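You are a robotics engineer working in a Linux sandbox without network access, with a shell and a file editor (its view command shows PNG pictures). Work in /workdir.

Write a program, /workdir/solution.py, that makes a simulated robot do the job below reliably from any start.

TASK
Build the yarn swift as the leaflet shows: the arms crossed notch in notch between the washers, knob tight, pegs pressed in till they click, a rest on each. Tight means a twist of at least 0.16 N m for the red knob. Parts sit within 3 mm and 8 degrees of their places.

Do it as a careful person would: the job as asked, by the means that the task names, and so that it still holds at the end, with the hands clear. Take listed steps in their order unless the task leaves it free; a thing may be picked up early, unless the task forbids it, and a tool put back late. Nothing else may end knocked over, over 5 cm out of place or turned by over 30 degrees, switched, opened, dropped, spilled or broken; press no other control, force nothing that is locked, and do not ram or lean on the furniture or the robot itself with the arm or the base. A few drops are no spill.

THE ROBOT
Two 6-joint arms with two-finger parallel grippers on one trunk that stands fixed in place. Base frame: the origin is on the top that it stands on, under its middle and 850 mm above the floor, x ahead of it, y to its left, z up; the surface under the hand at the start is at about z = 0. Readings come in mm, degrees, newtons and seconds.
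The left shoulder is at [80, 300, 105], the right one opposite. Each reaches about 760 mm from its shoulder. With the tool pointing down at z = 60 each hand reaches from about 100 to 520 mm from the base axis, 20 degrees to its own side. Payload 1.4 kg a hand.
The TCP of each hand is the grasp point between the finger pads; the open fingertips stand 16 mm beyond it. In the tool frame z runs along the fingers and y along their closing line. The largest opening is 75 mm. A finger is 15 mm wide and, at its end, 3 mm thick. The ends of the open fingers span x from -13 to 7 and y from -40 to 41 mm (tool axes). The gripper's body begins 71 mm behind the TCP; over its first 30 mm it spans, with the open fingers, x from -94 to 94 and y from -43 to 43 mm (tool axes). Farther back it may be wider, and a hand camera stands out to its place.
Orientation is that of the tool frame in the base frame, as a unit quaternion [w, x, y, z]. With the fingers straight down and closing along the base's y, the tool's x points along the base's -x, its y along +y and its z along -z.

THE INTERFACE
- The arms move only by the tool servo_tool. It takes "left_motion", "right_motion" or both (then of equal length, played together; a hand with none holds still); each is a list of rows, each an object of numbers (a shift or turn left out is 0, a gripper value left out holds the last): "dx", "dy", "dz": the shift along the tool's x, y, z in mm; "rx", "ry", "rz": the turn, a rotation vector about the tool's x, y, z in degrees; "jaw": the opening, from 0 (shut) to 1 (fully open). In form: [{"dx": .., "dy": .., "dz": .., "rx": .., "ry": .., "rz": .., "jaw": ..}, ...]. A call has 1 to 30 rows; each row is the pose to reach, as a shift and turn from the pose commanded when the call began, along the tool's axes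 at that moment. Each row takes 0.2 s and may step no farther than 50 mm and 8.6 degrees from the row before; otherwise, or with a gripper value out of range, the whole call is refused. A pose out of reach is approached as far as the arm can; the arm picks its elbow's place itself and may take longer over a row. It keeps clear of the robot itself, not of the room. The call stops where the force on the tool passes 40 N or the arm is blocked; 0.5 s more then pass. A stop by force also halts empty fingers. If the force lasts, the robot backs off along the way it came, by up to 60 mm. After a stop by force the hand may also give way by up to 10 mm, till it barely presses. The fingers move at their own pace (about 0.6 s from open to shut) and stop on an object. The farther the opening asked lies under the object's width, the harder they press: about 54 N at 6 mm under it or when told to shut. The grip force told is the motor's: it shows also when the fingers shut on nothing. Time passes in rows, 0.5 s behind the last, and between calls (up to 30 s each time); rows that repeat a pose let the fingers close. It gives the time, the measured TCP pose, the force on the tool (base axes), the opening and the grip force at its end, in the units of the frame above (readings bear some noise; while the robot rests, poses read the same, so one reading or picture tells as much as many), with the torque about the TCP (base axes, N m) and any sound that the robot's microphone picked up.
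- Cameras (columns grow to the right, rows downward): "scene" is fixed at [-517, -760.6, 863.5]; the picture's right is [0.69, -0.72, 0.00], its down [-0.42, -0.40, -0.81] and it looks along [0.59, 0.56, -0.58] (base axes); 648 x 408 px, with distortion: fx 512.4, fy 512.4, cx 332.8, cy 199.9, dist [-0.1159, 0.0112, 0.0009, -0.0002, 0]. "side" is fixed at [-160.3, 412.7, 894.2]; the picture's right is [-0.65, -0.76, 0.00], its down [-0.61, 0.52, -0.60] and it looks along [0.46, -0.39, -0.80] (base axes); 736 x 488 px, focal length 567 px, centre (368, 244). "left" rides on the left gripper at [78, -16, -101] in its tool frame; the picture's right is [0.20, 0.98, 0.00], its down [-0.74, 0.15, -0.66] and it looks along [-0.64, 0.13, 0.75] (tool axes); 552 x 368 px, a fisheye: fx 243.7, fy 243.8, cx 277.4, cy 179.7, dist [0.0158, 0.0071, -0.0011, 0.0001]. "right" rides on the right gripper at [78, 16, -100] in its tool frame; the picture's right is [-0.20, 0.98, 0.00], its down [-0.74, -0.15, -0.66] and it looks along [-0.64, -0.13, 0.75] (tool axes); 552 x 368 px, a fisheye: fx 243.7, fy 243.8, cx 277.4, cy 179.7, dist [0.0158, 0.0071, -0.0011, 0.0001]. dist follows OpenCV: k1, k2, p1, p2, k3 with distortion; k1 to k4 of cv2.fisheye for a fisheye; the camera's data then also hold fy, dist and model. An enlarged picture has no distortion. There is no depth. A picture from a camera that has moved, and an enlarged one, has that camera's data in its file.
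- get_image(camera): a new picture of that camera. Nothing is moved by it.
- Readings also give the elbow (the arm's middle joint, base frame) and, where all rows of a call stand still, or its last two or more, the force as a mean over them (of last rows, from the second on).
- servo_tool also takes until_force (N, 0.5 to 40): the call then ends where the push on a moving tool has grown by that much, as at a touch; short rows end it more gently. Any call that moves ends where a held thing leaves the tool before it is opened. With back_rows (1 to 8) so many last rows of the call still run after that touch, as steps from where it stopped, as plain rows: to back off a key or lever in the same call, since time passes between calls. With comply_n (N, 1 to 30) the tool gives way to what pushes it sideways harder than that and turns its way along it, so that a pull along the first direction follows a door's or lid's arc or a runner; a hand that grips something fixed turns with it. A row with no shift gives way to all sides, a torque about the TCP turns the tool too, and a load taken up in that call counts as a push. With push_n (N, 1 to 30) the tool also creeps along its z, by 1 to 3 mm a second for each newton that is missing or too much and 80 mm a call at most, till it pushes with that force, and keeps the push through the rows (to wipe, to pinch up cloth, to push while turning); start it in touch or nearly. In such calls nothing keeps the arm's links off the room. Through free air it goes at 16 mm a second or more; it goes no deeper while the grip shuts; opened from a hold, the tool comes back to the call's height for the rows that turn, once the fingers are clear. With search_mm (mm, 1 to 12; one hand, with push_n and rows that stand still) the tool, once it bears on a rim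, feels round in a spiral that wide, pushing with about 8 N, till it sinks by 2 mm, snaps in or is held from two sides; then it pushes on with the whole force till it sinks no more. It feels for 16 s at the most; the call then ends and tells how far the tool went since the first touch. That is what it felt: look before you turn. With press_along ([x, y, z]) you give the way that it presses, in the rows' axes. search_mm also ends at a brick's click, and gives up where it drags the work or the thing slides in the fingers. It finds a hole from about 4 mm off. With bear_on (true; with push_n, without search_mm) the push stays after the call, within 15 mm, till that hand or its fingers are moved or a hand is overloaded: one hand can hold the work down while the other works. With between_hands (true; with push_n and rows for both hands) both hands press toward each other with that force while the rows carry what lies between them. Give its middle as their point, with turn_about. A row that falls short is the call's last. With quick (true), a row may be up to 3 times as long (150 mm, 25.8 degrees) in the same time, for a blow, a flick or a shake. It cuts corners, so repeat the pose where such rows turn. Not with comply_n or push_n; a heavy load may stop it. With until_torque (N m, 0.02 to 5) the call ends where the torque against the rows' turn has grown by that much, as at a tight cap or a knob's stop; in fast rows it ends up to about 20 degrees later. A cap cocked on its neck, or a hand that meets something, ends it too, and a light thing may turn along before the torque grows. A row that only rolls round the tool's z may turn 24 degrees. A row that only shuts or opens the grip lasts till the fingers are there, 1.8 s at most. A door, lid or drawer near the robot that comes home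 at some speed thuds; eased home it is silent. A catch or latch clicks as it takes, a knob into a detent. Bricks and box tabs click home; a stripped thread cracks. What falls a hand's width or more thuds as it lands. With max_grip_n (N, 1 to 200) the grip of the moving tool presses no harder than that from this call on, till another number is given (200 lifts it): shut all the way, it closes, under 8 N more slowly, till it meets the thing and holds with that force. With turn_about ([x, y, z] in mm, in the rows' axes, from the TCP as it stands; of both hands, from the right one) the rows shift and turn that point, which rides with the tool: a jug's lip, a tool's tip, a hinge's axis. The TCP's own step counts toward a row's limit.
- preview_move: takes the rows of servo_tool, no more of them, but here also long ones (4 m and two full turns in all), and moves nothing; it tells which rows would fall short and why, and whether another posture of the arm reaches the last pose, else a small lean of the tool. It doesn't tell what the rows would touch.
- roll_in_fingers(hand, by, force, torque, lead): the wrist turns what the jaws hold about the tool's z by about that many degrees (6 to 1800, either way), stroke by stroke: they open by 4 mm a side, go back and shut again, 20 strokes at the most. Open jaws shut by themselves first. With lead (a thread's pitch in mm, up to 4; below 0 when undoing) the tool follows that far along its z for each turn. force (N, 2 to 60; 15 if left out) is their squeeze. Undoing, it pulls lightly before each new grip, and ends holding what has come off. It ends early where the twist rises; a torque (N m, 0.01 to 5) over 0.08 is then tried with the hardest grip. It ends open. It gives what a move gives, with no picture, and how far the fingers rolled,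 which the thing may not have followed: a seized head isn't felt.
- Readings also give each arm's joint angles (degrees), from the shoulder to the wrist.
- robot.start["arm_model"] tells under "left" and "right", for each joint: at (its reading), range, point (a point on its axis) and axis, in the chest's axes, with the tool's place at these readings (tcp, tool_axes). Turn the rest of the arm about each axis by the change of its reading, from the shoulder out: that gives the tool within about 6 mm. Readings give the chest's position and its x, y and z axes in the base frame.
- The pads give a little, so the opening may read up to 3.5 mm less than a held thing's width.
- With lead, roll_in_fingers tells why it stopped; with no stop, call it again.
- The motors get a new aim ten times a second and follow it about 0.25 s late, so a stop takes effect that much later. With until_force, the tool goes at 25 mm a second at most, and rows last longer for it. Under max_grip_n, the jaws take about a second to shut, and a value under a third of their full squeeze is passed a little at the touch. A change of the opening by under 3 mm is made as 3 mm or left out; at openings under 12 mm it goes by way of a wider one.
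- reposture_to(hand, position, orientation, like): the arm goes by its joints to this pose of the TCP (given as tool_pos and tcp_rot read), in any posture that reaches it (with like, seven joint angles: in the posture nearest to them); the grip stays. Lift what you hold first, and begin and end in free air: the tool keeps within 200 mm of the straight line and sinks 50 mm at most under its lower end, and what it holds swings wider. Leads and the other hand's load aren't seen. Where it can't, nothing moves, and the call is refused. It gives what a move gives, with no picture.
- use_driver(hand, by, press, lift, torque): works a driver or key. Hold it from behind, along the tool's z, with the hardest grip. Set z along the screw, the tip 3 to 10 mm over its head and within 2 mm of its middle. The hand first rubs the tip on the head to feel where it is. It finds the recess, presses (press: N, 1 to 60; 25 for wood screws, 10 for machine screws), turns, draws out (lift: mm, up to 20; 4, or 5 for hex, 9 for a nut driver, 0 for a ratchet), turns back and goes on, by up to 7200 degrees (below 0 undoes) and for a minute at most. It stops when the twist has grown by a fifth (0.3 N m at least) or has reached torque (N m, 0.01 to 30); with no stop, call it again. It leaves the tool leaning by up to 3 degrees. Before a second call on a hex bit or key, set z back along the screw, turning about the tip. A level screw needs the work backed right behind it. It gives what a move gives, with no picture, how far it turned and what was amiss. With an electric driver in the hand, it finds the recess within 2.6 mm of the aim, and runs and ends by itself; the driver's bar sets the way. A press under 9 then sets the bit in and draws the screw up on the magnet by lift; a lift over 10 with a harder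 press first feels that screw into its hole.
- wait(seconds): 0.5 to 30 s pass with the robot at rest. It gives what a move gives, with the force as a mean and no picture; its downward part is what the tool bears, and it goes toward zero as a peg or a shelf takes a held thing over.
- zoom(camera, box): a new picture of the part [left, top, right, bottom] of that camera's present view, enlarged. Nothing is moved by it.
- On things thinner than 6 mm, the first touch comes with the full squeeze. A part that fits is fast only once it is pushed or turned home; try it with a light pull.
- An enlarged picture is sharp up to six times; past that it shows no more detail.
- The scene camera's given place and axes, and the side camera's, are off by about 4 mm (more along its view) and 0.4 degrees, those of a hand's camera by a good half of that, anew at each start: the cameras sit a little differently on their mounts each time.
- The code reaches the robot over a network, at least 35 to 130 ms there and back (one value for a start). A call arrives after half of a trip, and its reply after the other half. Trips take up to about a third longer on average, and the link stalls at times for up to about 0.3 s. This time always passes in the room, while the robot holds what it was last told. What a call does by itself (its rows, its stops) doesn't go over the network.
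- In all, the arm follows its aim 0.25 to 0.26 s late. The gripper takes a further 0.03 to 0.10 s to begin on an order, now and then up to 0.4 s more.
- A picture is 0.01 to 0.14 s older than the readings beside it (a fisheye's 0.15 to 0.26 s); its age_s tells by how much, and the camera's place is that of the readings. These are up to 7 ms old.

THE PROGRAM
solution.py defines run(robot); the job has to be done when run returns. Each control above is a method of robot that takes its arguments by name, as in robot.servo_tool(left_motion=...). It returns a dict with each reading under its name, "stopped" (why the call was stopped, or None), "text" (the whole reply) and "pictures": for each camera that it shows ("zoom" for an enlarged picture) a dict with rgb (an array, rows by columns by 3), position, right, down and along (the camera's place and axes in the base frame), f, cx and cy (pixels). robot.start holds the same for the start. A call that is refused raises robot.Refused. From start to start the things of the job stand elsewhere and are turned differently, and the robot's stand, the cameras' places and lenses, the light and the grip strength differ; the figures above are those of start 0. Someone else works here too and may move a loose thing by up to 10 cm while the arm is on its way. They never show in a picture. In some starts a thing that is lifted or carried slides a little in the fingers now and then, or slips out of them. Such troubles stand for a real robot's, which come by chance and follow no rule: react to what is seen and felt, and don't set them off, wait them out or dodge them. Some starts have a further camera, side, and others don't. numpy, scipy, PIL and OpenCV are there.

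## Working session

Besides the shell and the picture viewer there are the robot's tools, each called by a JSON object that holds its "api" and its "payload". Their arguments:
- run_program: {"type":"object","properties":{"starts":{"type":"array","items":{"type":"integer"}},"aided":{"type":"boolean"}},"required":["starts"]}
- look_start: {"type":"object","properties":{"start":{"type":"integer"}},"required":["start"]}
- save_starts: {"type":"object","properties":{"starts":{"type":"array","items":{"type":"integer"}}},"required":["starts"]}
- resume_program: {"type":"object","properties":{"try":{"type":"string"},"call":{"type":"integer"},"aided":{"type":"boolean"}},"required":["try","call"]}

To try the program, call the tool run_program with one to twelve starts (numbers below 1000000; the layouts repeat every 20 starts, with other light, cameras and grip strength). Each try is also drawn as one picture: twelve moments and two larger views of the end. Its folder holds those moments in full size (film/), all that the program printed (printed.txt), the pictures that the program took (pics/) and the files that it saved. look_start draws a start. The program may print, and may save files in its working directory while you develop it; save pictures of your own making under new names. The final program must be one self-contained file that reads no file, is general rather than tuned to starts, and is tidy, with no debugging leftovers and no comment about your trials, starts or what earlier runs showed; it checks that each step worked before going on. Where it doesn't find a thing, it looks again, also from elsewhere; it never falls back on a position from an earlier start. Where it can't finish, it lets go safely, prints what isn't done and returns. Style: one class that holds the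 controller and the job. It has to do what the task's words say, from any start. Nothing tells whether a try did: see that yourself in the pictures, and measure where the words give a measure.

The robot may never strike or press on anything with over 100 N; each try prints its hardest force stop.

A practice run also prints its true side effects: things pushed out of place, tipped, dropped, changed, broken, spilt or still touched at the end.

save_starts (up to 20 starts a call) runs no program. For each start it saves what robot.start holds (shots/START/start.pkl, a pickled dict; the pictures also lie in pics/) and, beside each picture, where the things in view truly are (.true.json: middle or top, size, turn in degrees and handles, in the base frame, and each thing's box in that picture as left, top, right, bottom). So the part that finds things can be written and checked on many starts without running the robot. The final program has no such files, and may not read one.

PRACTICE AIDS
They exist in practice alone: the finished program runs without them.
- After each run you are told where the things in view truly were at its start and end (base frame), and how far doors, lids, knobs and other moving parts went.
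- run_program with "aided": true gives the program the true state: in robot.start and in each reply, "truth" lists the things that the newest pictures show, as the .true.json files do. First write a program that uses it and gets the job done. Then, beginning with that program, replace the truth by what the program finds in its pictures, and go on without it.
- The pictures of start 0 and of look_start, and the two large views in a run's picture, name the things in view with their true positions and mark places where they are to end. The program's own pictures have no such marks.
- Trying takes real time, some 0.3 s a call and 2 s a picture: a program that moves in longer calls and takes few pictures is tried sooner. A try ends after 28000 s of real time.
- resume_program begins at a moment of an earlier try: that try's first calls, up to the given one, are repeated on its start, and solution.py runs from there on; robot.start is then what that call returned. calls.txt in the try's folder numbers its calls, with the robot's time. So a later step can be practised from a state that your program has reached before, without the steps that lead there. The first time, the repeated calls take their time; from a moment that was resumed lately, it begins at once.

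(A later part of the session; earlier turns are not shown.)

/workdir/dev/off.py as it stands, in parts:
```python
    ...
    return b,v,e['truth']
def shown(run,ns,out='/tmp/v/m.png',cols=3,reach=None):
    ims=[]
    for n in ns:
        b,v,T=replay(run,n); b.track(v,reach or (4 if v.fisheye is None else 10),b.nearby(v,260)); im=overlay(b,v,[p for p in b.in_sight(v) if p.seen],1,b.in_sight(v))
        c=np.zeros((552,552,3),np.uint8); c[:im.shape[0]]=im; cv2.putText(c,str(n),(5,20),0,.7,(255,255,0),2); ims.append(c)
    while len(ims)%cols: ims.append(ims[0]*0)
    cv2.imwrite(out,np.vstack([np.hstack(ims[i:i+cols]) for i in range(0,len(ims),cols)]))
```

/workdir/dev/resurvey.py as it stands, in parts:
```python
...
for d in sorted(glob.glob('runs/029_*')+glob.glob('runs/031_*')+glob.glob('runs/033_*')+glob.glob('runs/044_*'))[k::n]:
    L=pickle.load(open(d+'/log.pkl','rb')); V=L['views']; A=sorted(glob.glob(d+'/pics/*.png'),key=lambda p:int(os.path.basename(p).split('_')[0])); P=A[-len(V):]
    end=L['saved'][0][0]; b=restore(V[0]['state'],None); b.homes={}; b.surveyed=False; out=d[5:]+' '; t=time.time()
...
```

{"api": "run_program", "payload": {"starts": [101,130,131,132,133,134,135,136,137,138,139]}}

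```text
start 101: the program ran to its end; ended at 1120 s after 568 calls; force stops 0; side effects: none; picture: runs/050_start101/film.png
truly, at the start (base frame, mm): swift base middle [285.0, -20.0, 50.0], turned 0.0 degrees; dark swift arm middle [320.0, 285.0, 17.0], turned -90.0 degrees; nylon washer middle [235.0, 375.0, 13.0], turned -90.0 degrees; yarn rest middle [265.0, -226.0, 16.0], turned -90.0 degrees; yarn rest middle [265.0, -290.0, 16.0], turned -90.0 degrees; pale swift arm middle [395.0, 285.0, 17.0], turned -90.0 degrees; nylon washer middle [223.0, 273.0, 13.0], turned -109.0 degrees; yarn rest middle [265.0, -354.0, 16.0], turned -90.0 degrees; yarn rest middle [265.0, -418.0, 16.0], turned -90.0 degrees; swift peg middle [345.0, -226.0, 67.0], turned -90.0 degrees; swift peg middle [345.0, -290.0, 67.0], turned -90.0 degrees; swift peg middle [345.0, -354.0, 67.0], turned -90.0 degrees; swift peg middle [345.0, -418.0, 67.0], turned -90.0 degrees; red knob middle [235.0, 195.0, 20.0], turned -90.0 degrees; peg board middle [305.0, -322.0, 14.0], turned -90.0 degrees; arm board middle [305.0, 285.0, 4.0], turned -90.0 degrees
truly, at the end (base frame, mm): swift base middle [285.0, -20.0, 50.0], turned -1.0 degrees; dark swift arm middle [285.0, -20.0, 68.0], turned -62.0 degrees; nylon washer middle [285.0, -20.0, 82.0], turned -163.0 degrees; yarn rest middle [384.0, 35.0, 84.0], turned 77.0 degrees; yarn rest middle [232.0, 80.0, 85.0], turned 69.0 degrees; pale swift arm middle [285.0, -20.0, 68.0], turned 29.0 degrees; nylon washer middle [285.0, -20.0, 55.0], turned 62.0 degrees; yarn rest middle [337.0, -120.0, 85.0], turned 64.0 degrees; yarn rest middle [188.0, -75.0, 86.0], turned -27.0 degrees; swift peg middle [337.0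, -120.0, 116.0], turned 6.0 degrees; swift peg middle [187.0, -75.0, 116.0], turned -69.0 degrees; swift peg middle [233.0, 80.0, 117.0], turned -142.0 degrees; swift peg middle [384.0, 35.0, 115.0], turned 148.0 degrees; red knob middle [285.0, -20.0, 98.0], turned -144.0 degrees; arm board middle [305.0, 285.0, 4.0], turned -90.0 degrees; peg board middle [305.0, -322.0, 14.0], turned -90.0 degrees
truly, parts that move: eyelet press ram slides from 0 (shut) to 22 (open) mm: -0 at the start, -0 to -0 on the way, -0 at the end; parcel scale tare button slides from 0 (shut) to 2 (open) mm: -0 at the start, -0 to -0 on the way, -0 at the end; eyelet press lever turns from 0 (shut) to 50 (open) degrees: -0 at the start, -0 to -0 on the way, -0 at the end

start 130: the program ran to its end; ended at 1084 s after 539 calls; force stops 0; side effects: none; picture: runs/050_start130/film.png
truly, at the start (base frame, mm): swift base middle [270.0, -30.0, 50.0], turned 7.0 degrees; dark swift arm middle [320.0, 285.0, 17.0], turned -90.0 degrees; nylon washer middle [251.0, 347.0, 13.0], turned -2.0 degrees; yarn rest middle [265.0, -226.0, 16.0], turned -90.0 degrees; yarn rest middle [265.0, -290.0, 16.0], turned -90.0 degrees; pale swift arm middle [395.0, 285.0, 17.0], turned -90.0 degrees; nylon washer middle [235.0, 285.0, 13.0], turned -90.0 degrees; yarn rest middle [265.0, -354.0, 16.0], turned -90.0 degrees; yarn rest middle [265.0, -418.0, 16.0], turned -90.0 degrees; swift peg middle [345.0, -226.0, 67.0], turned -90.0 degrees; swift peg middle [345.0, -290.0, 67.0], turned -90.0 degrees; swift peg middle [345.0, -354.0, 67.0], turned -90.0 degrees; swift peg middle [345.0, -418.0, 67.0], turned -90.0 degrees; red knob middle [235.0, 195.0, 20.0], turned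 -90.0 degrees; peg board middle [305.0, -322.0, 14.0], turned -90.0 degrees; arm board middle [305.0, 285.0, 4.0], turned -90.0 degrees
truly, at the end (base frame, mm): swift base middle [270.0, -29.0, 50.0], turned 6.0 degrees; dark swift arm middle [270.0, -29.0, 68.0], turned -89.0 degrees; nylon washer middle [270.0, -30.0, 81.0], turned -97.0 degrees; yarn rest middle [383.0, -26.0, 84.0], turned 42.0 degrees; yarn rest middle [268.0, 83.0, 85.0], turned 47.0 degrees; pale swift arm middle [270.0, -29.0, 68.0], turned 2.0 degrees; nylon washer middle [270.0, -29.0, 55.0], turned -8.0 degrees; yarn rest middle [272.0, -142.0, 85.0], turned 45.0 degrees; yarn rest middle [158.0, -33.0, 86.0], turned 25.0 degrees; swift peg middle [272.0, -142.0, 116.0], turned -13.0 degrees; swift peg middle [158.0, -32.0, 116.0], turned -87.0 degrees; swift peg middle [269.0, 83.0, 116.0], turned -177.0 degrees; swift peg middle [383.0, -26.0, 115.0], turned 122.0 degrees; red knob middle [270.0, -29.0, 98.0], turned -166.0 degrees; arm board middle [305.0, 285.0, 4.0], turned -90.0 degrees; peg board middle [305.0, -322.0, 14.0], turned -90.0 degrees
truly, parts that move: label printer power switch turns from -7 (shut) to 7 (open) degrees: -7 at the start, -7 to -7 on the way, -7 at the end; eyelet press ram slides from 0 (shut) to 22 (open) mm: -0 at the start, -0 to -0 on the way, -0 at the end; work table second drawer slides from 0 (shut) to 296 (open) mm: 0 at the start, 0 to 0 on the way, 0 at the end; eyelet press lever turns from 0 (shut) to 50 (open) degrees: -0 at the start, -0 to -0 on the way, -0 at the end

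start 131: the program ran to its end; ended at 1188 s after 567 calls; force stops 0; side effects: none; picture: runs/050_start131/film.png
truly, at the start (base frame, mm): swift base middle [279.0, -22.0, 50.0], turned -3.0 degrees; dark swift arm middle [320.0, 285.0, 17.0], turned -90.0 degrees; nylon washer middle [252.0, 370.0, 13.0], turned -22.0 degrees; yarn rest middle [257.0, -234.0, 16.0], turned -87.0 degrees; yarn rest middle [261.0, -298.0, 16.0], turned -87.0 degrees; pale swift arm middle [395.0, 285.0, 17.0], turned -90.0 degrees; nylon washer middle [235.0, 285.0, 13.0], turned -90.0 degrees; yarn rest middle [264.0, -362.0, 16.0], turned -87.0 degrees; yarn rest middle [268.0, -426.0, 16.0], turned -87.0 degrees; swift peg middle [337.0, -230.0, 67.0], turned -87.0 degrees; swift peg middle [341.0, -294.0, 67.0], turned -87.0 degrees; swift peg middle [344.0, -358.0, 67.0], turned -87.0 degrees; swift peg middle [348.0, -422.0, 67.0], turned -87.0 degrees; red knob middle [235.0, 195.0, 20.0], turned -90.0 degrees; arm board middle [305.0, 285.0, 4.0], turned -90.0 degrees; peg board middle [303.0, -328.0, 14.0], turned -87.0 degrees
truly, at the end (base frame, mm): swift base middle [279.0, -22.0, 50.0], turned -3.0 degrees; dark swift arm middle [280.0, -22.0, 68.0], turned -52.0 degrees; nylon washer middle [279.0, -23.0, 81.0], turned -64.0 degrees; yarn rest middle [368.0, 47.0, 84.0], turned 118.0 degrees; yarn rest middle [210.0, 67.0, 85.0], turned -100.0 degrees; pale swift arm middle [280.0, -22.0, 68.0], turned 38.0 degrees; yarn rest middle [192.0, -92.0, 86.0], turned -5.0 degrees; yarn rest middle [349.0, -110.0, 85.0], turned -14.0 degrees; swift peg middle [349.0, -110.0, 116.0], turned 9.0 degrees; swift peg middle [192.0, -91.0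, 117.0], turned -52.0 degrees; swift peg middle [210.0, 66.0, 116.0], turned -130.0 degrees; swift peg middle [369.0, 47.0, 115.0], turned 154.0 degrees; red knob middle [279.0, -22.0, 98.0], turned 149.0 degrees; peg board middle [303.0, -328.0, 14.0], turned -87.0 degrees; arm board middle [305.0, 285.0, 4.0], turned -90.0 degrees; eyelet press ram middle [370.0, -530.0, 109.0], slid to -0.0 (shut 0.0, open 22.0)
truly, parts that move: eyelet press ram slides from 0 (shut) to 22 (open) mm: -0 at the start, -0 to -0 on the way, -0 at the end; work table second drawer slides from 0 (shut) to 296 (open) mm: 0 at the start, 0 to 0 on the way, 0 at the end; parcel scale tare button slides from 0 (shut) to 2 (open) mm: -0 at the start, -0 to -0 on the way, -0 at the end; eyelet press lever turns from 0 (shut) to 50 (open) degrees: -0 at the start, -0 to -0 on the way, -0 at the end

start 132: the program ran to its end; ended at 1153 s after 575 calls; force stops 0; side effects: none; picture: runs/050_start132/film.png
truly, at the start (base frame, mm): swift base middle [273.0, -29.0, 50.0], turned 0.0 degrees; dark swift arm middle [320.0, 285.0, 17.0], turned -90.0 degrees; nylon washer middle [239.0, 366.0, 13.0], turned 127.0 degrees; yarn rest middle [265.0, -226.0, 16.0], turned -90.0 degrees; yarn rest middle [265.0, -290.0, 16.0], turned -90.0 degrees; pale swift arm middle [395.0, 285.0, 17.0], turned -90.0 degrees; nylon washer middle [235.0, 285.0, 13.0], turned -90.0 degrees; yarn rest middle [265.0, -354.0, 16.0], turned -90.0 degrees; yarn rest middle [265.0, -418.0, 16.0], turned -90.0 degrees; swift peg middle [345.0, -226.0, 67.0], turned -90.0 degrees; swift peg middle [345.0, -290.0, 67.0], turned -90.0 degrees; swift peg middle [345.0, -354.0, 67.0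], turned -90.0 degrees; swift peg middle [345.0, -418.0, 67.0], turned -90.0 degrees; red knob middle [248.0, 198.0, 20.0], turned -116.0 degrees; peg board middle [305.0, -322.0, 14.0], turned -90.0 degrees; arm board middle [305.0, 285.0, 4.0], turned -90.0 degrees
truly, at the end (base frame, mm): swift base middle [272.0, -29.0, 50.0], turned -1.0 degrees; dark swift arm middle [273.0, -29.0, 68.0], turned -95.0 degrees; nylon washer middle [273.0, -29.0, 81.0], turned 29.0 degrees; yarn rest middle [385.0, -37.0, 84.0], turned 40.0 degrees; yarn rest middle [282.0, 84.0, 85.0], turned 36.0 degrees; pale swift arm middle [273.0, -29.0, 68.0], turned -4.0 degrees; nylon washer middle [272.0, -29.0, 55.0], turned 15.0 degrees; yarn rest middle [264.0, -141.0, 85.0], turned 24.0 degrees; yarn rest middle [162.0, -20.0, 86.0], turned 31.0 degrees; swift peg middle [264.0, -141.0, 116.0], turned -15.0 degrees; swift peg middle [162.0, -20.0, 116.0], turned -88.0 degrees; swift peg middle [282.0, 83.0, 116.0], turned -173.0 degrees; swift peg middle [386.0, -37.0, 116.0], turned 113.0 degrees; red knob middle [272.0, -29.0, 98.0], turned -166.0 degrees; arm board middle [305.0, 285.0, 4.0], turned -90.0 degrees; peg board middle [305.0, -322.0, 14.0], turned -90.0 degrees
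truly, parts that move: eyelet press ram slides from 0 (shut) to 22 (open) mm: -0 at the start, -0 to -0 on the way, -0 at the end; work table second drawer slides from 0 (shut) to 296 (open) mm: 0 at the start, 0 to 0 on the way, 0 at the end; eyelet press lever turns from 0 (shut) to 50 (open) degrees: -0 at the start, -0 to -0 on the way, -0 at the end

start 133: the program ran to its end; ended at 1089 s after 573 calls; force stops 0; side effects: none; picture: runs/050_start133/film.png
truly, at the start (base frame, mm): swift base middle [285.0, -20.0, 50.0], turned 0.0 degrees; dark swift arm middle [320.0, 285.0, 17.0], turned -90.0 degrees; nylon washer middle [244.0, 334.0, 13.0], turned 96.0 degrees; yarn rest middle [265.0, -226.0, 16.0], turned -90.0 degrees; yarn rest middle [265.0, -290.0, 16.0], turned -90.0 degrees; pale swift arm middle [395.0, 285.0, 17.0], turned -90.0 degrees; nylon washer middle [235.0, 285.0, 13.0], turned -90.0 degrees; yarn rest middle [265.0, -354.0, 16.0], turned -90.0 degrees; yarn rest middle [265.0, -418.0, 16.0], turned -90.0 degrees; swift peg middle [345.0, -226.0, 67.0], turned -90.0 degrees; swift peg middle [345.0, -290.0, 67.0], turned -90.0 degrees; swift peg middle [345.0, -354.0, 67.0], turned -90.0 degrees; swift peg middle [345.0, -418.0, 67.0], turned -90.0 degrees; red knob middle [235.0, 195.0, 20.0], turned -90.0 degrees; peg board middle [305.0, -322.0, 14.0], turned -90.0 degrees; arm board middle [305.0, 285.0, 4.0], turned -90.0 degrees
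truly, at the end (base frame, mm): swift base middle [285.0, -20.0, 50.0], turned 0.0 degrees; dark swift arm middle [286.0, -20.0, 68.0], turned -55.0 degrees; nylon washer middle [285.0, -20.0, 81.0], turned 46.0 degrees; yarn rest middle [377.0, 46.0, 84.0], turned 69.0 degrees; yarn rest middle [221.0, 72.0, 85.0], turned 75.0 degrees; pale swift arm middle [285.0, -20.0, 68.0], turned 36.0 degrees; nylon washer middle [285.0, -20.0, 55.0], turned -25.0 degrees; yarn rest middle [350.0, -112.0, 85.0], turned 91.0 degrees; yarn rest middle [194.0, -85.0, 86.0], turned -26.0 degrees; swift peg middle [350.0, -112.0, 116.0], turned 8.0 degrees; swift peg middle [194.0, -85.0, 116.0], turned -50.0 degrees; swift peg middle [221.0, 72.0, 116.0], turned -142.0 degrees; swift peg middle [378.0, 46.0, 115.0], turned 158.0 degrees; red knob middle [285.0, -20.0, 98.0], turned -138.0 degrees; peg board middle [305.0, -322.0, 14.0], turned -90.0 degrees; arm board middle [305.0, 285.0, 4.0], turned -90.0 degrees
truly, parts that move: eyelet press ram slides from 0 (shut) to 22 (open) mm: -0 at the start, -0 to -0 on the way, -0 at the end; work table second drawer slides from 0 (shut) to 296 (open) mm: 0 at the start, 0 to 0 on the way, 0 at the end; parcel scale tare button slides from 0 (shut) to 2 (open) mm: -0 at the start, -0 to -0 on the way, -0 at the end; eyelet press lever turns from 0 (shut) to 50 (open) degrees: -0 at the start, -0 to -0 on the way, -0 at the end

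start 134: the program ran to its end; ended at 1221 s after 587 calls; force stops 0; side effects: none; picture: runs/050_start134/film.png
truly, at the start (base frame, mm): swift base middle [285.0, -20.0, 50.0], turned 0.0 degrees; dark swift arm middle [320.0, 285.0, 17.0], turned -90.0 degrees; nylon washer middle [242.0, 358.0, 13.0], turned -37.0 degrees; yarn rest middle [266.0, -227.0, 16.0], turned -91.0 degrees; yarn rest middle [264.0, -291.0, 16.0], turned -91.0 degrees; pale swift arm middle [395.0, 285.0, 17.0], turned -90.0 degrees; nylon washer middle [235.0, 285.0, 13.0], turned -90.0 degrees; yarn rest middle [263.0, -355.0, 16.0], turned -91.0 degrees; yarn rest middle [261.0, -419.0, 16.0], turned -91.0 degrees; swift peg middle [345.0, -229.0, 67.0], turned -91.0 degrees; swift peg middle [344.0, -292.0, 67.0], turned -91.0 degrees; swift peg middle [343.0, -356.0, 67.0], turned -91.0 degrees; swift peg middle [341.0, -420.0, 67.0], turned -91.0 degrees; red knob middle [224.0, 208.0, 20.0], turned -107.0 degrees; arm board middle [305.0, 285.0, 4.0], turned -90.0 degrees; peg board middle [303.0, -324.0, 14.0], turned -91.0 degrees
truly, at the end (base frame, mm): swift base middle [285.0, -20.0, 50.0], turned 0.0 degrees; dark swift arm middle [285.0, -20.0, 68.0], turned -69.0 degrees; nylon washer middle [285.0, -20.0, 82.0], turned -97.0 degrees; yarn rest middle [389.0, 22.0, 84.0], turned 74.0 degrees; yarn rest middle [245.0, 85.0, 85.0], turned 70.0 degrees; pale swift arm middle [285.0, -20.0, 68.0], turned 22.0 degrees; nylon washer middle [284.0, -20.0, 55.0], turned 9.0 degrees; yarn rest middle [323.0, -125.0, 85.0], turned 70.0 degrees; yarn rest middle [181.0, -61.0, 86.0], turned -36.0 degrees; swift peg middle [324.0, -125.0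, 116.0], turned 8.0 degrees; swift peg middle [181.0, -62.0, 117.0], turned -65.0 degrees; swift peg middle [245.0, 85.0, 116.0], turned -151.0 degrees; swift peg middle [390.0, 22.0, 115.0], turned 131.0 degrees; red knob middle [285.0, -20.0, 98.0], turned -156.0 degrees; arm board middle [305.0, 285.0, 4.0], turned -90.0 degrees; peg board middle [303.0, -324.0, 14.0], turned -91.0 degrees
truly, parts that move: eyelet press ram slides from 0 (shut) to 22 (open) mm: -0 at the start, -0 to -0 on the way, -0 at the end; work table second drawer slides from 0 (shut) to 296 (open) mm: 0 at the start, 0 to 0 on the way, 0 at the end; parcel scale tare button slides from 0 (shut) to 2 (open) mm: -0 at the start, -0 to -0 on the way, -0 at the end; eyelet press lever turns from 0 (shut) to 50 (open) degrees: -0 at the start, -0 to -0 on the way, -0 at the end

start 135: the program ran to its end; ended at 1299 s after 618 calls; force stops 0; side effects: none; picture: runs/050_start135/film.png
truly, at the start (base frame, mm): swift base middle [283.0, -34.0, 50.0], turned 1.0 degrees; dark swift arm middle [320.0, 285.0, 17.0], turned -90.0 degrees; nylon washer middle [231.0, 332.0, 13.0], turned -5.0 degrees; yarn rest middle [262.0, -226.0, 16.0], turned -89.0 degrees; yarn rest middle [263.0, -290.0, 16.0], turned -89.0 degrees; pale swift arm middle [395.0, 285.0, 17.0], turned -90.0 degrees; nylon washer middle [235.0, 285.0, 13.0], turned -90.0 degrees; yarn rest middle [264.0, -354.0, 16.0], turned -89.0 degrees; yarn rest middle [265.0, -418.0, 16.0], turned -89.0 degrees; swift peg middle [342.0, -225.0, 67.0], turned -89.0 degrees; swift peg middle [343.0, -289.0, 67.0], turned -89.0 degrees; swift peg middle [344.0, -353.0, 67.0], turned -89.0 degrees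; swift peg middle [345.0, -417.0, 67.0], turned -89.0 degrees; red knob middle [235.0, 195.0, 20.0], turned -90.0 degrees; peg board middle [304.0, -322.0, 14.0], turned -89.0 degrees; arm board middle [305.0, 285.0, 4.0], turned -90.0 degrees
truly, at the end (base frame, mm): swift base middle [283.0, -34.0, 50.0], turned 1.0 degrees; dark swift arm middle [283.0, -34.0, 68.0], turned -150.0 degrees; nylon washer middle [283.0, -34.0, 81.0], turned -159.0 degrees; yarn rest middle [225.0, 62.0, 86.0], turned -175.0 degrees; yarn rest middle [380.0, 22.0, 85.0], turned 167.0 degrees; pale swift arm middle [283.0, -34.0, 68.0], turned -59.0 degrees; nylon washer middle [283.0, -34.0, 55.0], turned -6.0 degrees; yarn rest middle [341.0, -130.0, 84.0], turned 90.0 degrees; yarn rest middle [186.0, -90.0, 85.0], turned -31.0 degrees; swift peg middle [185.0, -91.0, 116.0], turned -86.0 degrees; swift peg middle [342.0, -130.0, 115.0], turned 33.0 degrees; swift peg middle [380.0, 22.0, 116.0], turned 123.0 degrees; swift peg middle [225.0, 62.0, 117.0], turned -136.0 degrees; red knob middle [283.0, -34.0, 98.0], turned -143.0 degrees; arm board middle [305.0, 285.0, 4.0], turned -90.0 degrees; peg board middle [304.0, -322.0, 14.0], turned -89.0 degrees
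truly, parts that move: label printer power switch turns from -7 (shut) to 7 (open) degrees: -7 at the start, -7 to -7 on the way, -7 at the end; eyelet press ram slides from 0 (shut) to 22 (open) mm: -0 at the start, -0 to -0 on the way, -0 at the end; parcel scale tare button slides from 0 (shut) to 2 (open) mm: -0 at the start, -0 to -0 on the way, -0 at the end

start 136: the program ran to its end; ended at 1154 s after 571 calls; force stops 0; side effects: none; picture: runs/050_start136/film.png
truly, at the start (base frame, mm): swift base middle [285.0, -20.0, 50.0], turned 0.0 degrees; dark swift arm middle [320.0, 285.0, 17.0], turned -90.0 degrees; nylon washer middle [235.0, 375.0, 13.0], turned -90.0 degrees; yarn rest middle [248.0, -236.0, 16.0], turned -83.0 degrees; yarn rest middle [257.0, -299.0, 16.0], turned -83.0 degrees; pale swift arm middle [395.0, 285.0, 17.0], turned -90.0 degrees; nylon washer middle [235.0, 285.0, 13.0], turned -90.0 degrees; yarn rest middle [265.0, -363.0, 16.0], turned -83.0 degrees; yarn rest middle [273.0, -426.0, 16.0], turned -83.0 degrees; swift peg middle [328.0, -225.0, 67.0], turned -83.0 degrees; swift peg middle [336.0, -289.0, 67.0], turned -83.0 degrees; swift peg middle [344.0, -352.0, 67.0], turned -83.0 degrees; swift peg middle [353.0, -416.0, 67.0], turned -83.0 degrees; red knob middle [235.0, 195.0, 20.0], turned -90.0 degrees; arm board middle [305.0, 285.0, 4.0], turned -90.0 degrees; peg board middle [301.0, -326.0, 14.0], turned -83.0 degrees
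truly, at the end (base frame, mm): swift base middle [285.0, -20.0, 50.0], turned 0.0 degrees; dark swift arm middle [285.0, -20.0, 68.0], turned -63.0 degrees; nylon washer middle [285.0, -20.0, 82.0], turned -164.0 degrees; yarn rest middle [385.0, 33.0, 84.0], turned 68.0 degrees; yarn rest middle [234.0, 80.0, 85.0], turned 169.0 degrees; pale swift arm middle [285.0, -20.0, 68.0], turned 28.0 degrees; nylon washer middle [284.0, -20.0, 55.0], turned 50.0 degrees; yarn rest middle [335.0, -120.0, 85.0], turned 67.0 degrees; yarn rest middle [186.0, -73.0, 86.0], turned -27.0 degrees; swift peg middle [336.0, -121.0, 116.0], turned 3.0 degrees; swift peg middle [186.0, -73.0, 116.0], turned -57.0 degrees; swift peg middle [234.0, 80.0, 116.0], turned -146.0 degrees; swift peg middle [385.0, 33.0, 115.0], turned 144.0 degrees; red knob middle [285.0, -20.0, 98.0], turned -142.0 degrees; peg board middle [301.0, -326.0, 14.0], turned -83.0 degrees; arm board middle [305.0, 285.0, 4.0], turned -90.0 degrees
truly, parts that move: label printer power switch turns from -7 (shut) to 7 (open) degrees: -7 at the start, -7 to -7 on the way, -7 at the end; eyelet press ram slides from 0 (shut) to 22 (open) mm: -0 at the start, -0 to -0 on the way, -0 at the end; work table second drawer slides from 0 (shut) to 296 (open) mm: 0 at the start, 0 to 0 on the way, 0 at the end; parcel scale tare button slides from 0 (shut) to 2 (open) mm: -0 at the start, -0 to -0 on the way, -0 at the end

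start 137: the program ran to its end; ended at 1060 s after 521 calls; force stops 0; side effects: none; picture: runs/050_start137/film.png
truly, at the start (base frame, mm): swift base middle [285.0, -20.0, 50.0], turned 0.0 degrees; dark swift arm middle [320.0, 285.0, 17.0], turned -90.0 degrees; nylon washer middle [235.0, 375.0, 13.0], turned -90.0 degrees; yarn rest middle [265.0, -226.0, 16.0], turned -90.0 degrees; yarn rest middle [265.0, -290.0, 16.0], turned -90.0 degrees; pale swift arm middle [395.0, 285.0, 17.0], turned -90.0 degrees; nylon washer middle [218.0, 278.0, 13.0], turned -7.0 degrees; yarn rest middle [265.0, -354.0, 16.0], turned -90.0 degrees; yarn rest middle [265.0, -418.0, 16.0], turned -90.0 degrees; swift peg middle [345.0, -226.0, 67.0], turned -90.0 degrees; swift peg middle [345.0, -290.0, 67.0], turned -90.0 degrees; swift peg middle [345.0, -354.0, 67.0], turned -90.0 degrees; swift peg middle [345.0, -418.0, 67.0], turned -90.0 degrees; red knob middle [235.0, 195.0, 20.0], turned -90.0 degrees; peg board middle [305.0, -322.0, 14.0], turned -90.0 degrees; arm board middle [305.0, 285.0, 4.0], turned -90.0 degrees
truly, at the end (base frame, mm): swift base middle [285.0, -20.0, 50.0], turned 0.0 degrees; dark swift arm middle [285.0, -20.0, 68.0], turned -54.0 degrees; nylon washer middle [285.0, -20.0, 81.0], turned -155.0 degrees; yarn rest middle [376.0, 47.0, 84.0], turned 78.0 degrees; yarn rest middle [219.0, 71.0, 85.0], turned 82.0 degrees; pale swift arm middle [285.0, -20.0, 68.0], turned 37.0 degrees; nylon washer middle [284.0, -20.0, 55.0], turned 11.0 degrees; yarn rest middle [351.0, -111.0, 85.0], turned 91.0 degrees; yarn rest middle [196.0, -86.0, 86.0], turned -22.0 degrees; swift peg middle [352.0, -111.0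, 116.0], turned 11.0 degrees; swift peg middle [195.0, -86.0, 117.0], turned -57.0 degrees; swift peg middle [219.0, 71.0, 116.0], turned -138.0 degrees; swift peg middle [376.0, 48.0, 115.0], turned 149.0 degrees; red knob middle [285.0, -20.0, 98.0], turned -144.0 degrees; arm board middle [305.0, 285.0, 4.0], turned -90.0 degrees; peg board middle [305.0, -322.0, 14.0], turned -90.0 degrees
truly, parts that move: eyelet press ram slides from 0 (shut) to 22 (open) mm: -0 at the start, -0 to -0 on the way, -0 at the end; work table second drawer slides from 0 (shut) to 296 (open) mm: 0 at the start, 0 to 0 on the way, 0 at the end; parcel scale tare button slides from 0 (shut) to 2 (open) mm: -0 at the start, -0 to -0 on the way, -0 at the end

start 138: the program ran to its end; ended at 1109 s after 563 calls; force stops 0; side effects: none; picture: runs/050_start138/film.png
truly, at the start (base frame, mm): swift base middle [278.0, -30.0, 50.0], turned 0.0 degrees; dark swift arm middle [320.0, 285.0, 17.0], turned -90.0 degrees; nylon washer middle [216.0, 351.0, 13.0], turned 5.0 degrees; yarn rest middle [249.0, -225.0, 16.0], turned -86.0 degrees; yarn rest middle [254.0, -289.0, 16.0], turned -86.0 degrees; pale swift arm middle [395.0, 285.0, 17.0], turned -90.0 degrees; nylon washer middle [235.0, 285.0, 13.0], turned -90.0 degrees; yarn rest middle [258.0, -352.0, 16.0], turned -86.0 degrees; yarn rest middle [263.0, -416.0, 16.0], turned -86.0 degrees; swift peg middle [329.0, -219.0, 67.0], turned -86.0 degrees; swift peg middle [333.0, -283.0, 67.0], turned -86.0 degrees; swift peg middle [338.0, -346.0, 67.0], turned -86.0 degrees; swift peg middle [343.0, -410.0, 67.0], turned -86.0 degrees; red knob middle [235.0, 195.0, 20.0], turned -90.0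 degrees; arm board middle [305.0, 285.0, 4.0], turned -90.0 degrees; peg board middle [296.0, -317.0, 14.0], turned -86.0 degrees
truly, at the end (base frame, mm): swift base middle [278.0, -30.0, 50.0], turned -1.0 degrees; dark swift arm middle [278.0, -30.0, 68.0], turned -57.0 degrees; nylon washer middle [278.0, -30.0, 81.0], turned -68.0 degrees; yarn rest middle [371.0, 34.0, 84.0], turned 70.0 degrees; yarn rest middle [216.0, 64.0, 85.0], turned 176.0 degrees; pale swift arm middle [278.0, -29.0, 68.0], turned 34.0 degrees; nylon washer middle [277.0, -29.0, 55.0], turned 0.0 degrees; yarn rest middle [339.0, -123.0, 85.0], turned 76.0 degrees; yarn rest middle [185.0, -92.0, 86.0], turned -24.0 degrees; swift peg middle [340.0, -123.0, 116.0], turned 23.0 degrees; swift peg middle [185.0, -92.0, 116.0], turned -57.0 degrees; swift peg middle [216.0, 64.0, 116.0], turned -135.0 degrees; swift peg middle [372.0, 34.0, 115.0], turned 154.0 degrees; red knob middle [278.0, -30.0, 98.0], turned -145.0 degrees; peg board middle [296.0, -317.0, 14.0], turned -86.0 degrees; arm board middle [305.0, 285.0, 4.0], turned -90.0 degrees
truly, parts that move: label printer power switch turns from -7 (shut) to 7 (open) degrees: -7 at the start, -7 to -7 on the way, -7 at the end; eyelet press ram slides from 0 (shut) to 22 (open) mm: -0 at the start, -0 to -0 on the way, -0 at the end; work table second drawer slides from 0 (shut) to 296 (open) mm: 0 at the start, 0 to 0 on the way, 0 at the end; parcel scale tare button slides from 0 (shut) to 2 (open) mm: -0 at the start, -0 to -0 on the way, -0 at the end

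start 139: the program ran to its end; ended at 1110 s after 565 calls; force stops 0; side effects: none; picture: runs/050_start139/film.png
truly, at the start (base frame, mm): swift base middle [282.0, -33.0, 50.0], turned 0.0 degrees; dark swift arm middle [320.0, 285.0, 17.0], turned -90.0 degrees; nylon washer middle [243.0, 394.0, 13.0], turned -113.0 degrees; yarn rest middle [251.0, -226.0, 16.0], turned -90.0 degrees; yarn rest middle [251.0, -290.0, 16.0], turned -90.0 degrees; pale swift arm middle [395.0, 285.0, 17.0], turned -90.0 degrees; nylon washer middle [235.0, 285.0, 13.0], turned -90.0 degrees; yarn rest middle [250.0, -354.0, 16.0], turned -90.0 degrees; yarn rest middle [262.0, -428.0, 16.0], turned 52.0 degrees; swift peg middle [331.0, -227.0, 67.0], turned -90.0 degrees; swift peg middle [331.0, -291.0, 67.0], turned -90.0 degrees; swift peg middle [330.0, -355.0, 67.0], turned -90.0 degrees; swift peg middle [330.0, -419.0, 67.0], turned -90.0 degrees; red knob middle [238.0, 184.0, 20.0], turned 108.0 degrees; arm board middle [305.0, 285.0, 4.0], turned -90.0 degrees; peg board middle [291.0, -323.0, 14.0], turned -90.0 degrees
truly, at the end (base frame, mm): swift base middle [282.0, -33.0, 50.0], turned 0.0 degrees; dark swift arm middle [281.0, -33.0, 68.0], turned -70.0 degrees; nylon washer middle [282.0, -33.0, 81.0], turned -171.0 degrees; yarn rest middle [387.0, 7.0, 84.0], turned 64.0 degrees; yarn rest middle [243.0, 72.0, 85.0], turned 68.0 degrees; pale swift arm middle [281.0, -33.0, 68.0], turned 20.0 degrees; nylon washer middle [281.0, -33.0, 55.0], turned 100.0 degrees; yarn rest middle [320.0, -138.0, 85.0], turned 76.0 degrees; yarn rest middle [177.0, -71.0, 86.0], turned 103.0 degrees; swift peg middle [320.0, -138.0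, 116.0], turned -9.0 degrees; swift peg middle [176.0, -72.0, 117.0], turned -69.0 degrees; swift peg middle [243.0, 72.0, 116.0], turned -151.0 degrees; swift peg middle [388.0, 7.0, 115.0], turned 139.0 degrees; red knob middle [282.0, -33.0, 98.0], turned 73.0 degrees; peg board middle [291.0, -323.0, 14.0], turned -90.0 degrees; arm board middle [305.0, 285.0, 4.0], turned -90.0 degrees
truly, parts that move: eyelet press ram slides from 0 (shut) to 22 (open) mm: -0 at the start, -0 to -0 on the way, -0 at the end; work table second drawer slides from 0 (shut) to 296 (open) mm: 0 at the start, 0 to 0 on the way, 0 at the end; parcel scale tare button slides from 0 (shut) to 2 (open) mm: -0 at the start, -0 to -0 on the way, -0 at the end; eyelet press lever turns from 0 (shut) to 50 (open) degrees: -0 at the start, -0 to -0 on the way, -0 at the end
```

```bash
cd /workdir; cmp solution.py dev/final050.py && cmp solution.py runs/050_start139/solution.py && echo same; cat runs/050_*/printed.txt | wc -c; for s in 130 131 132 133 134 135 136 137 138 139; do echo -n "$s "; awk '{printf "%s", ($4=="servo_tool"?".":$4=="get_image"?"F":$4=="zoom"?"z":"R")}' runs/050_start$s/calls.txt | sed -E 's/\.{8,}/_/g; s/\.//g'; echo; done
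```

```text
same
0
130 zFFFzFFFzzFzz_zFFzFz_zFFzFzFzFFzFzzzFFzFzzzFFzz_R_FFzFzzzFFFFzzFzzzFFFFzFzzFFFFzzFzzzzFFzFz_FFzzFz_FFFFzFz_FFFFzzFz_F
131 zFzFFFzzFzz_zFFzzFz_zFFzzFzFzFFzFzzzFFzzFzzzFFzz_R_FFzFzzFFFFzFzzzFFFFzFzzzFFFFzzFzzzFFzFFzzFz_FFFFzzFz_FFFFzFz_FFFFzzFz_F
132 zFzFFFzzFzz_zFFzFz_zFFzFz_FF_zFFzFzzzFFzzFFzFzzzFFz_R_FFzFzzzzFFFFzzFzzzFFFFzzFzzzFFFFzFzzzFFzFz_FFzFz_FFFFzzFz_FFFFzzFz_F
133 zFzFFFzzFzz_zFFzFz_zFFzFzFzFFzFzzzFFzFzzzFFzz_R_FFzFzzzFFFFzzFzzzFFFFzFzzzFzzFzzzFzzFFFFzzzFzzFFzzFz_FFzzzFz_FFFFzzFz_FFFFzzzFz_F
134 zFzFFFzzFzz_zFFzFz_zFFzzFzF_zFFzFzzzFFzzFzzzFFzzz_R_FFzFzzzzzFFFFzzFzzzzFFFFzzFzzzFFFFzzFzzzzzzFFzFz_FFzzFz_FFFFzFz_FFFFzzFz_F
135 zFFFzFFFzFzz_zFFzFz_Fz_Fz_zFFzFzFFzFFzzFzzz_zFFzzFzzzFFzz_R_FFFFzFzzzFFFFzzFzzzFFFFzFzzzFFFFzFzzzzzFFzFz_FFFFzFz_FFFFzFz_FFFFzFz_F
136 zFFFFFzFFFzzFzz_zFFzFz_zFFzFzF_zFFzzFzzzzFFzFzzzzzFFz_R_FFzFzzzFFFFzzFzzFzzzzFFFFzzzFzzzFFFFzFzzzFFzFz_FFzzFz_FFFFzzFz_FFFFzzFz_F
137 zFzFFFzzFzz_zFFzFz_zFFzFzFzFFzFzz_zFFzFzzzFFzz_R_FFzFzzFFFFzzFzzzzFFFFzFzzzFFFFzFzzFFzzFz_FFzzFz_FFFFzFz_FFFFzFz_F
138 zFFFzFFFzzFzz_zFFzzFz_Fz_zFFzFzF_zFFzFzzzzzzFFzFzzzFFz_R_FFzzFzzFFFFzzFzzzFFFFzzzFzzzFFFFzFzzzFFzFz_FFzFz_FFFFzFz_FFFFzzFz_F
139 zFzFFFzFFzzzFzz_zFFzzFz_zFFzzFzFzFFzFzzzFFzFzzzFFzz_R_FFzFzzzFF_FFzzFzzzzFzzzzFFFFzFzzzFFFFzFzzzFFzFz_FFzFz_FFFFzFz_FFFFzzFz_F
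```

View /workdir/runs/050_start131/film.png

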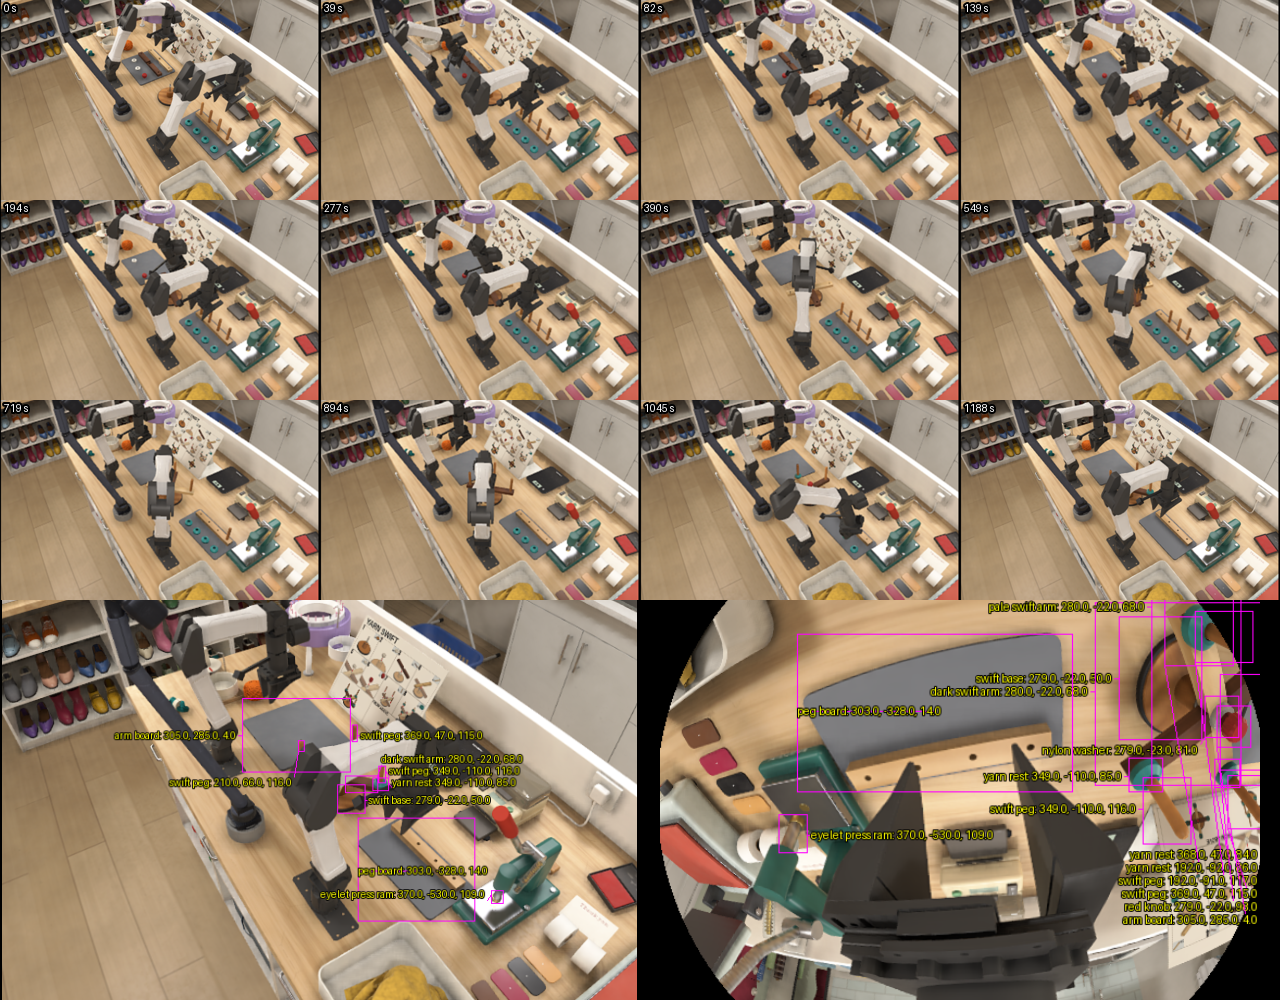

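```bash
cd /workdir && python3 - <<'E'
import glob,os,cv2,numpy as np
def pics(s):
    d=f'runs/050_start{s}'; C=[l.split() for l in open(d+'/calls.txt')]; C=[c for c in C if c[-1] in('get_image','zoom')]
    P=sorted(glob.glob(d+'/pics/*.png'),key=lambda p:int(os.path.basename(p).split('_')[0]))[-len(C):]
    return C,P,''.join('z' if c[-1]=='zoom' else 'F' for c in C)
rows=[]
def row(s,idx):
    C,P,k=pics(s); ims=[]
    for i in idx:
        im=cv2.imread(P[i]); f=min(260/im.shape[1],200/im.shape[0]); im=cv2.resize(im,None,fx=f,fy=f,interpolation=cv2.INTER_AREA)
        o=np.zeros((200,260,3),np.uint8); o[:im.shape[0],:im.shape[1]]=im; cv2.putText(o,f'{s}:{C[i][0]}',(3,195),0,.55,(255,255,0),2); ims.append(o)
    rows.append(np.hstack(ims))
k=pics(131)[2]; row(131,[11,12,13,17,18,19]); i=k.rindex('FFzFFzzFz'); row(131,range(i,i+6))
k=pics(132)[2]; i=k.index('FFzzFFzFzzzFFz'); row(132,range(i,i+6))
k=pics(135)[2]; i=k.index('FFzFzFFzFFzzFzzz')+5; row(135,range(i,i+6))
k=pics(137)[2]; i=k.rindex('FzzFFzzFz'); row(137,range(i-1,i+5))
cv2.imwrite('/tmp/v/m.png',np.vstack(rows))
E
```

```text
(no output)
```

View /tmp/v/m.png

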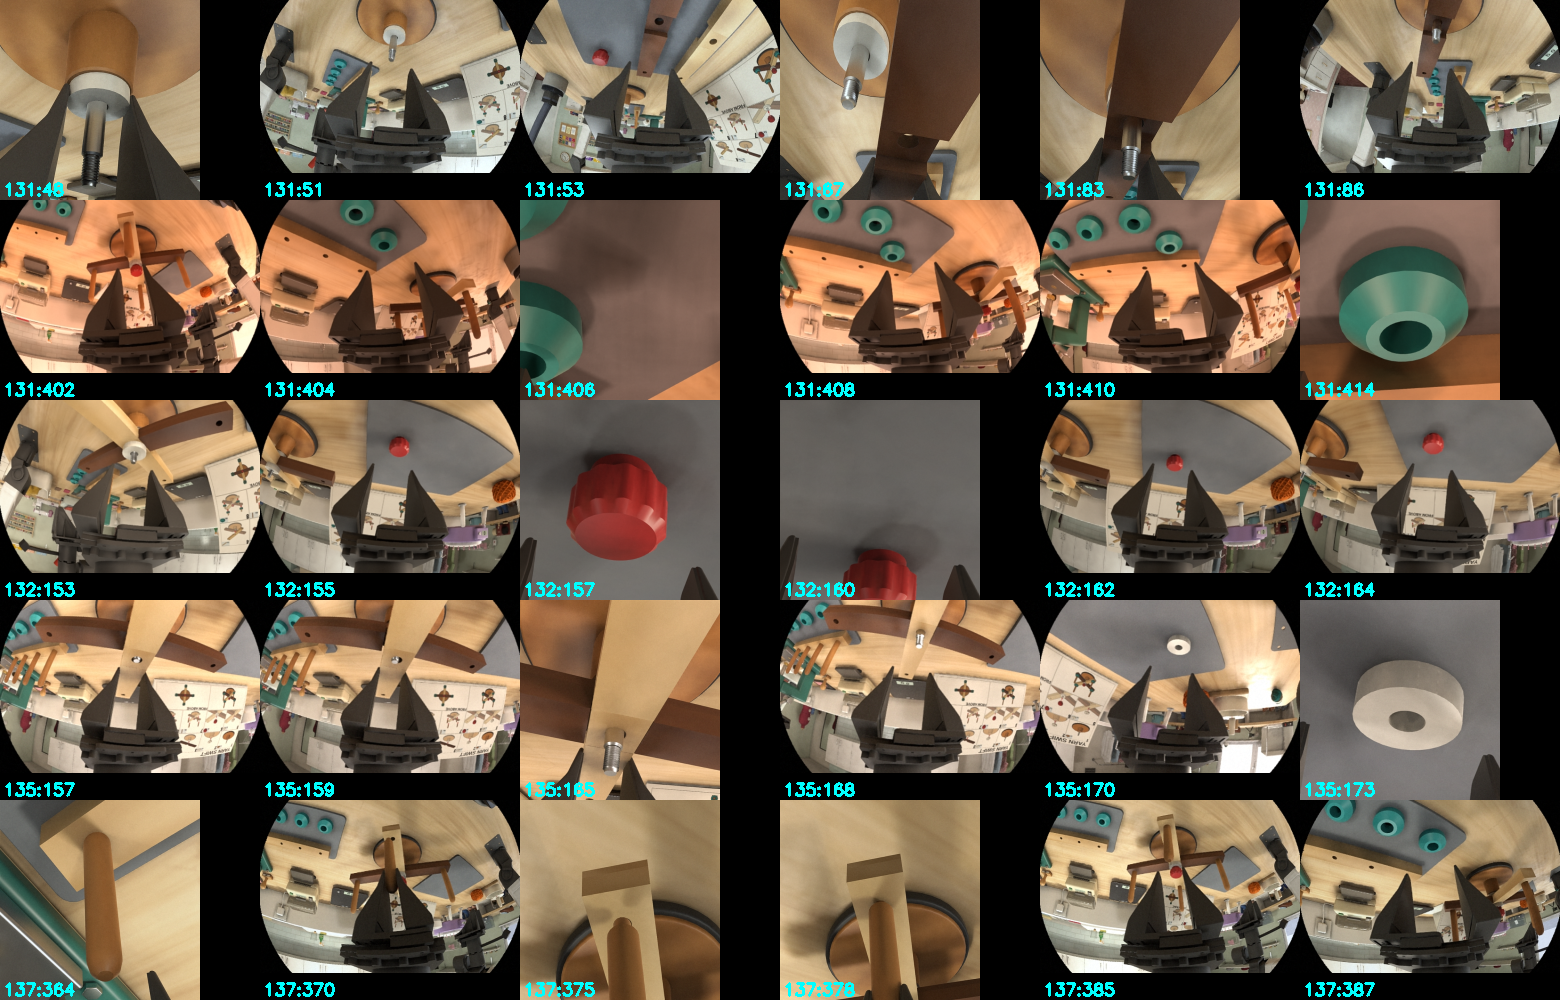

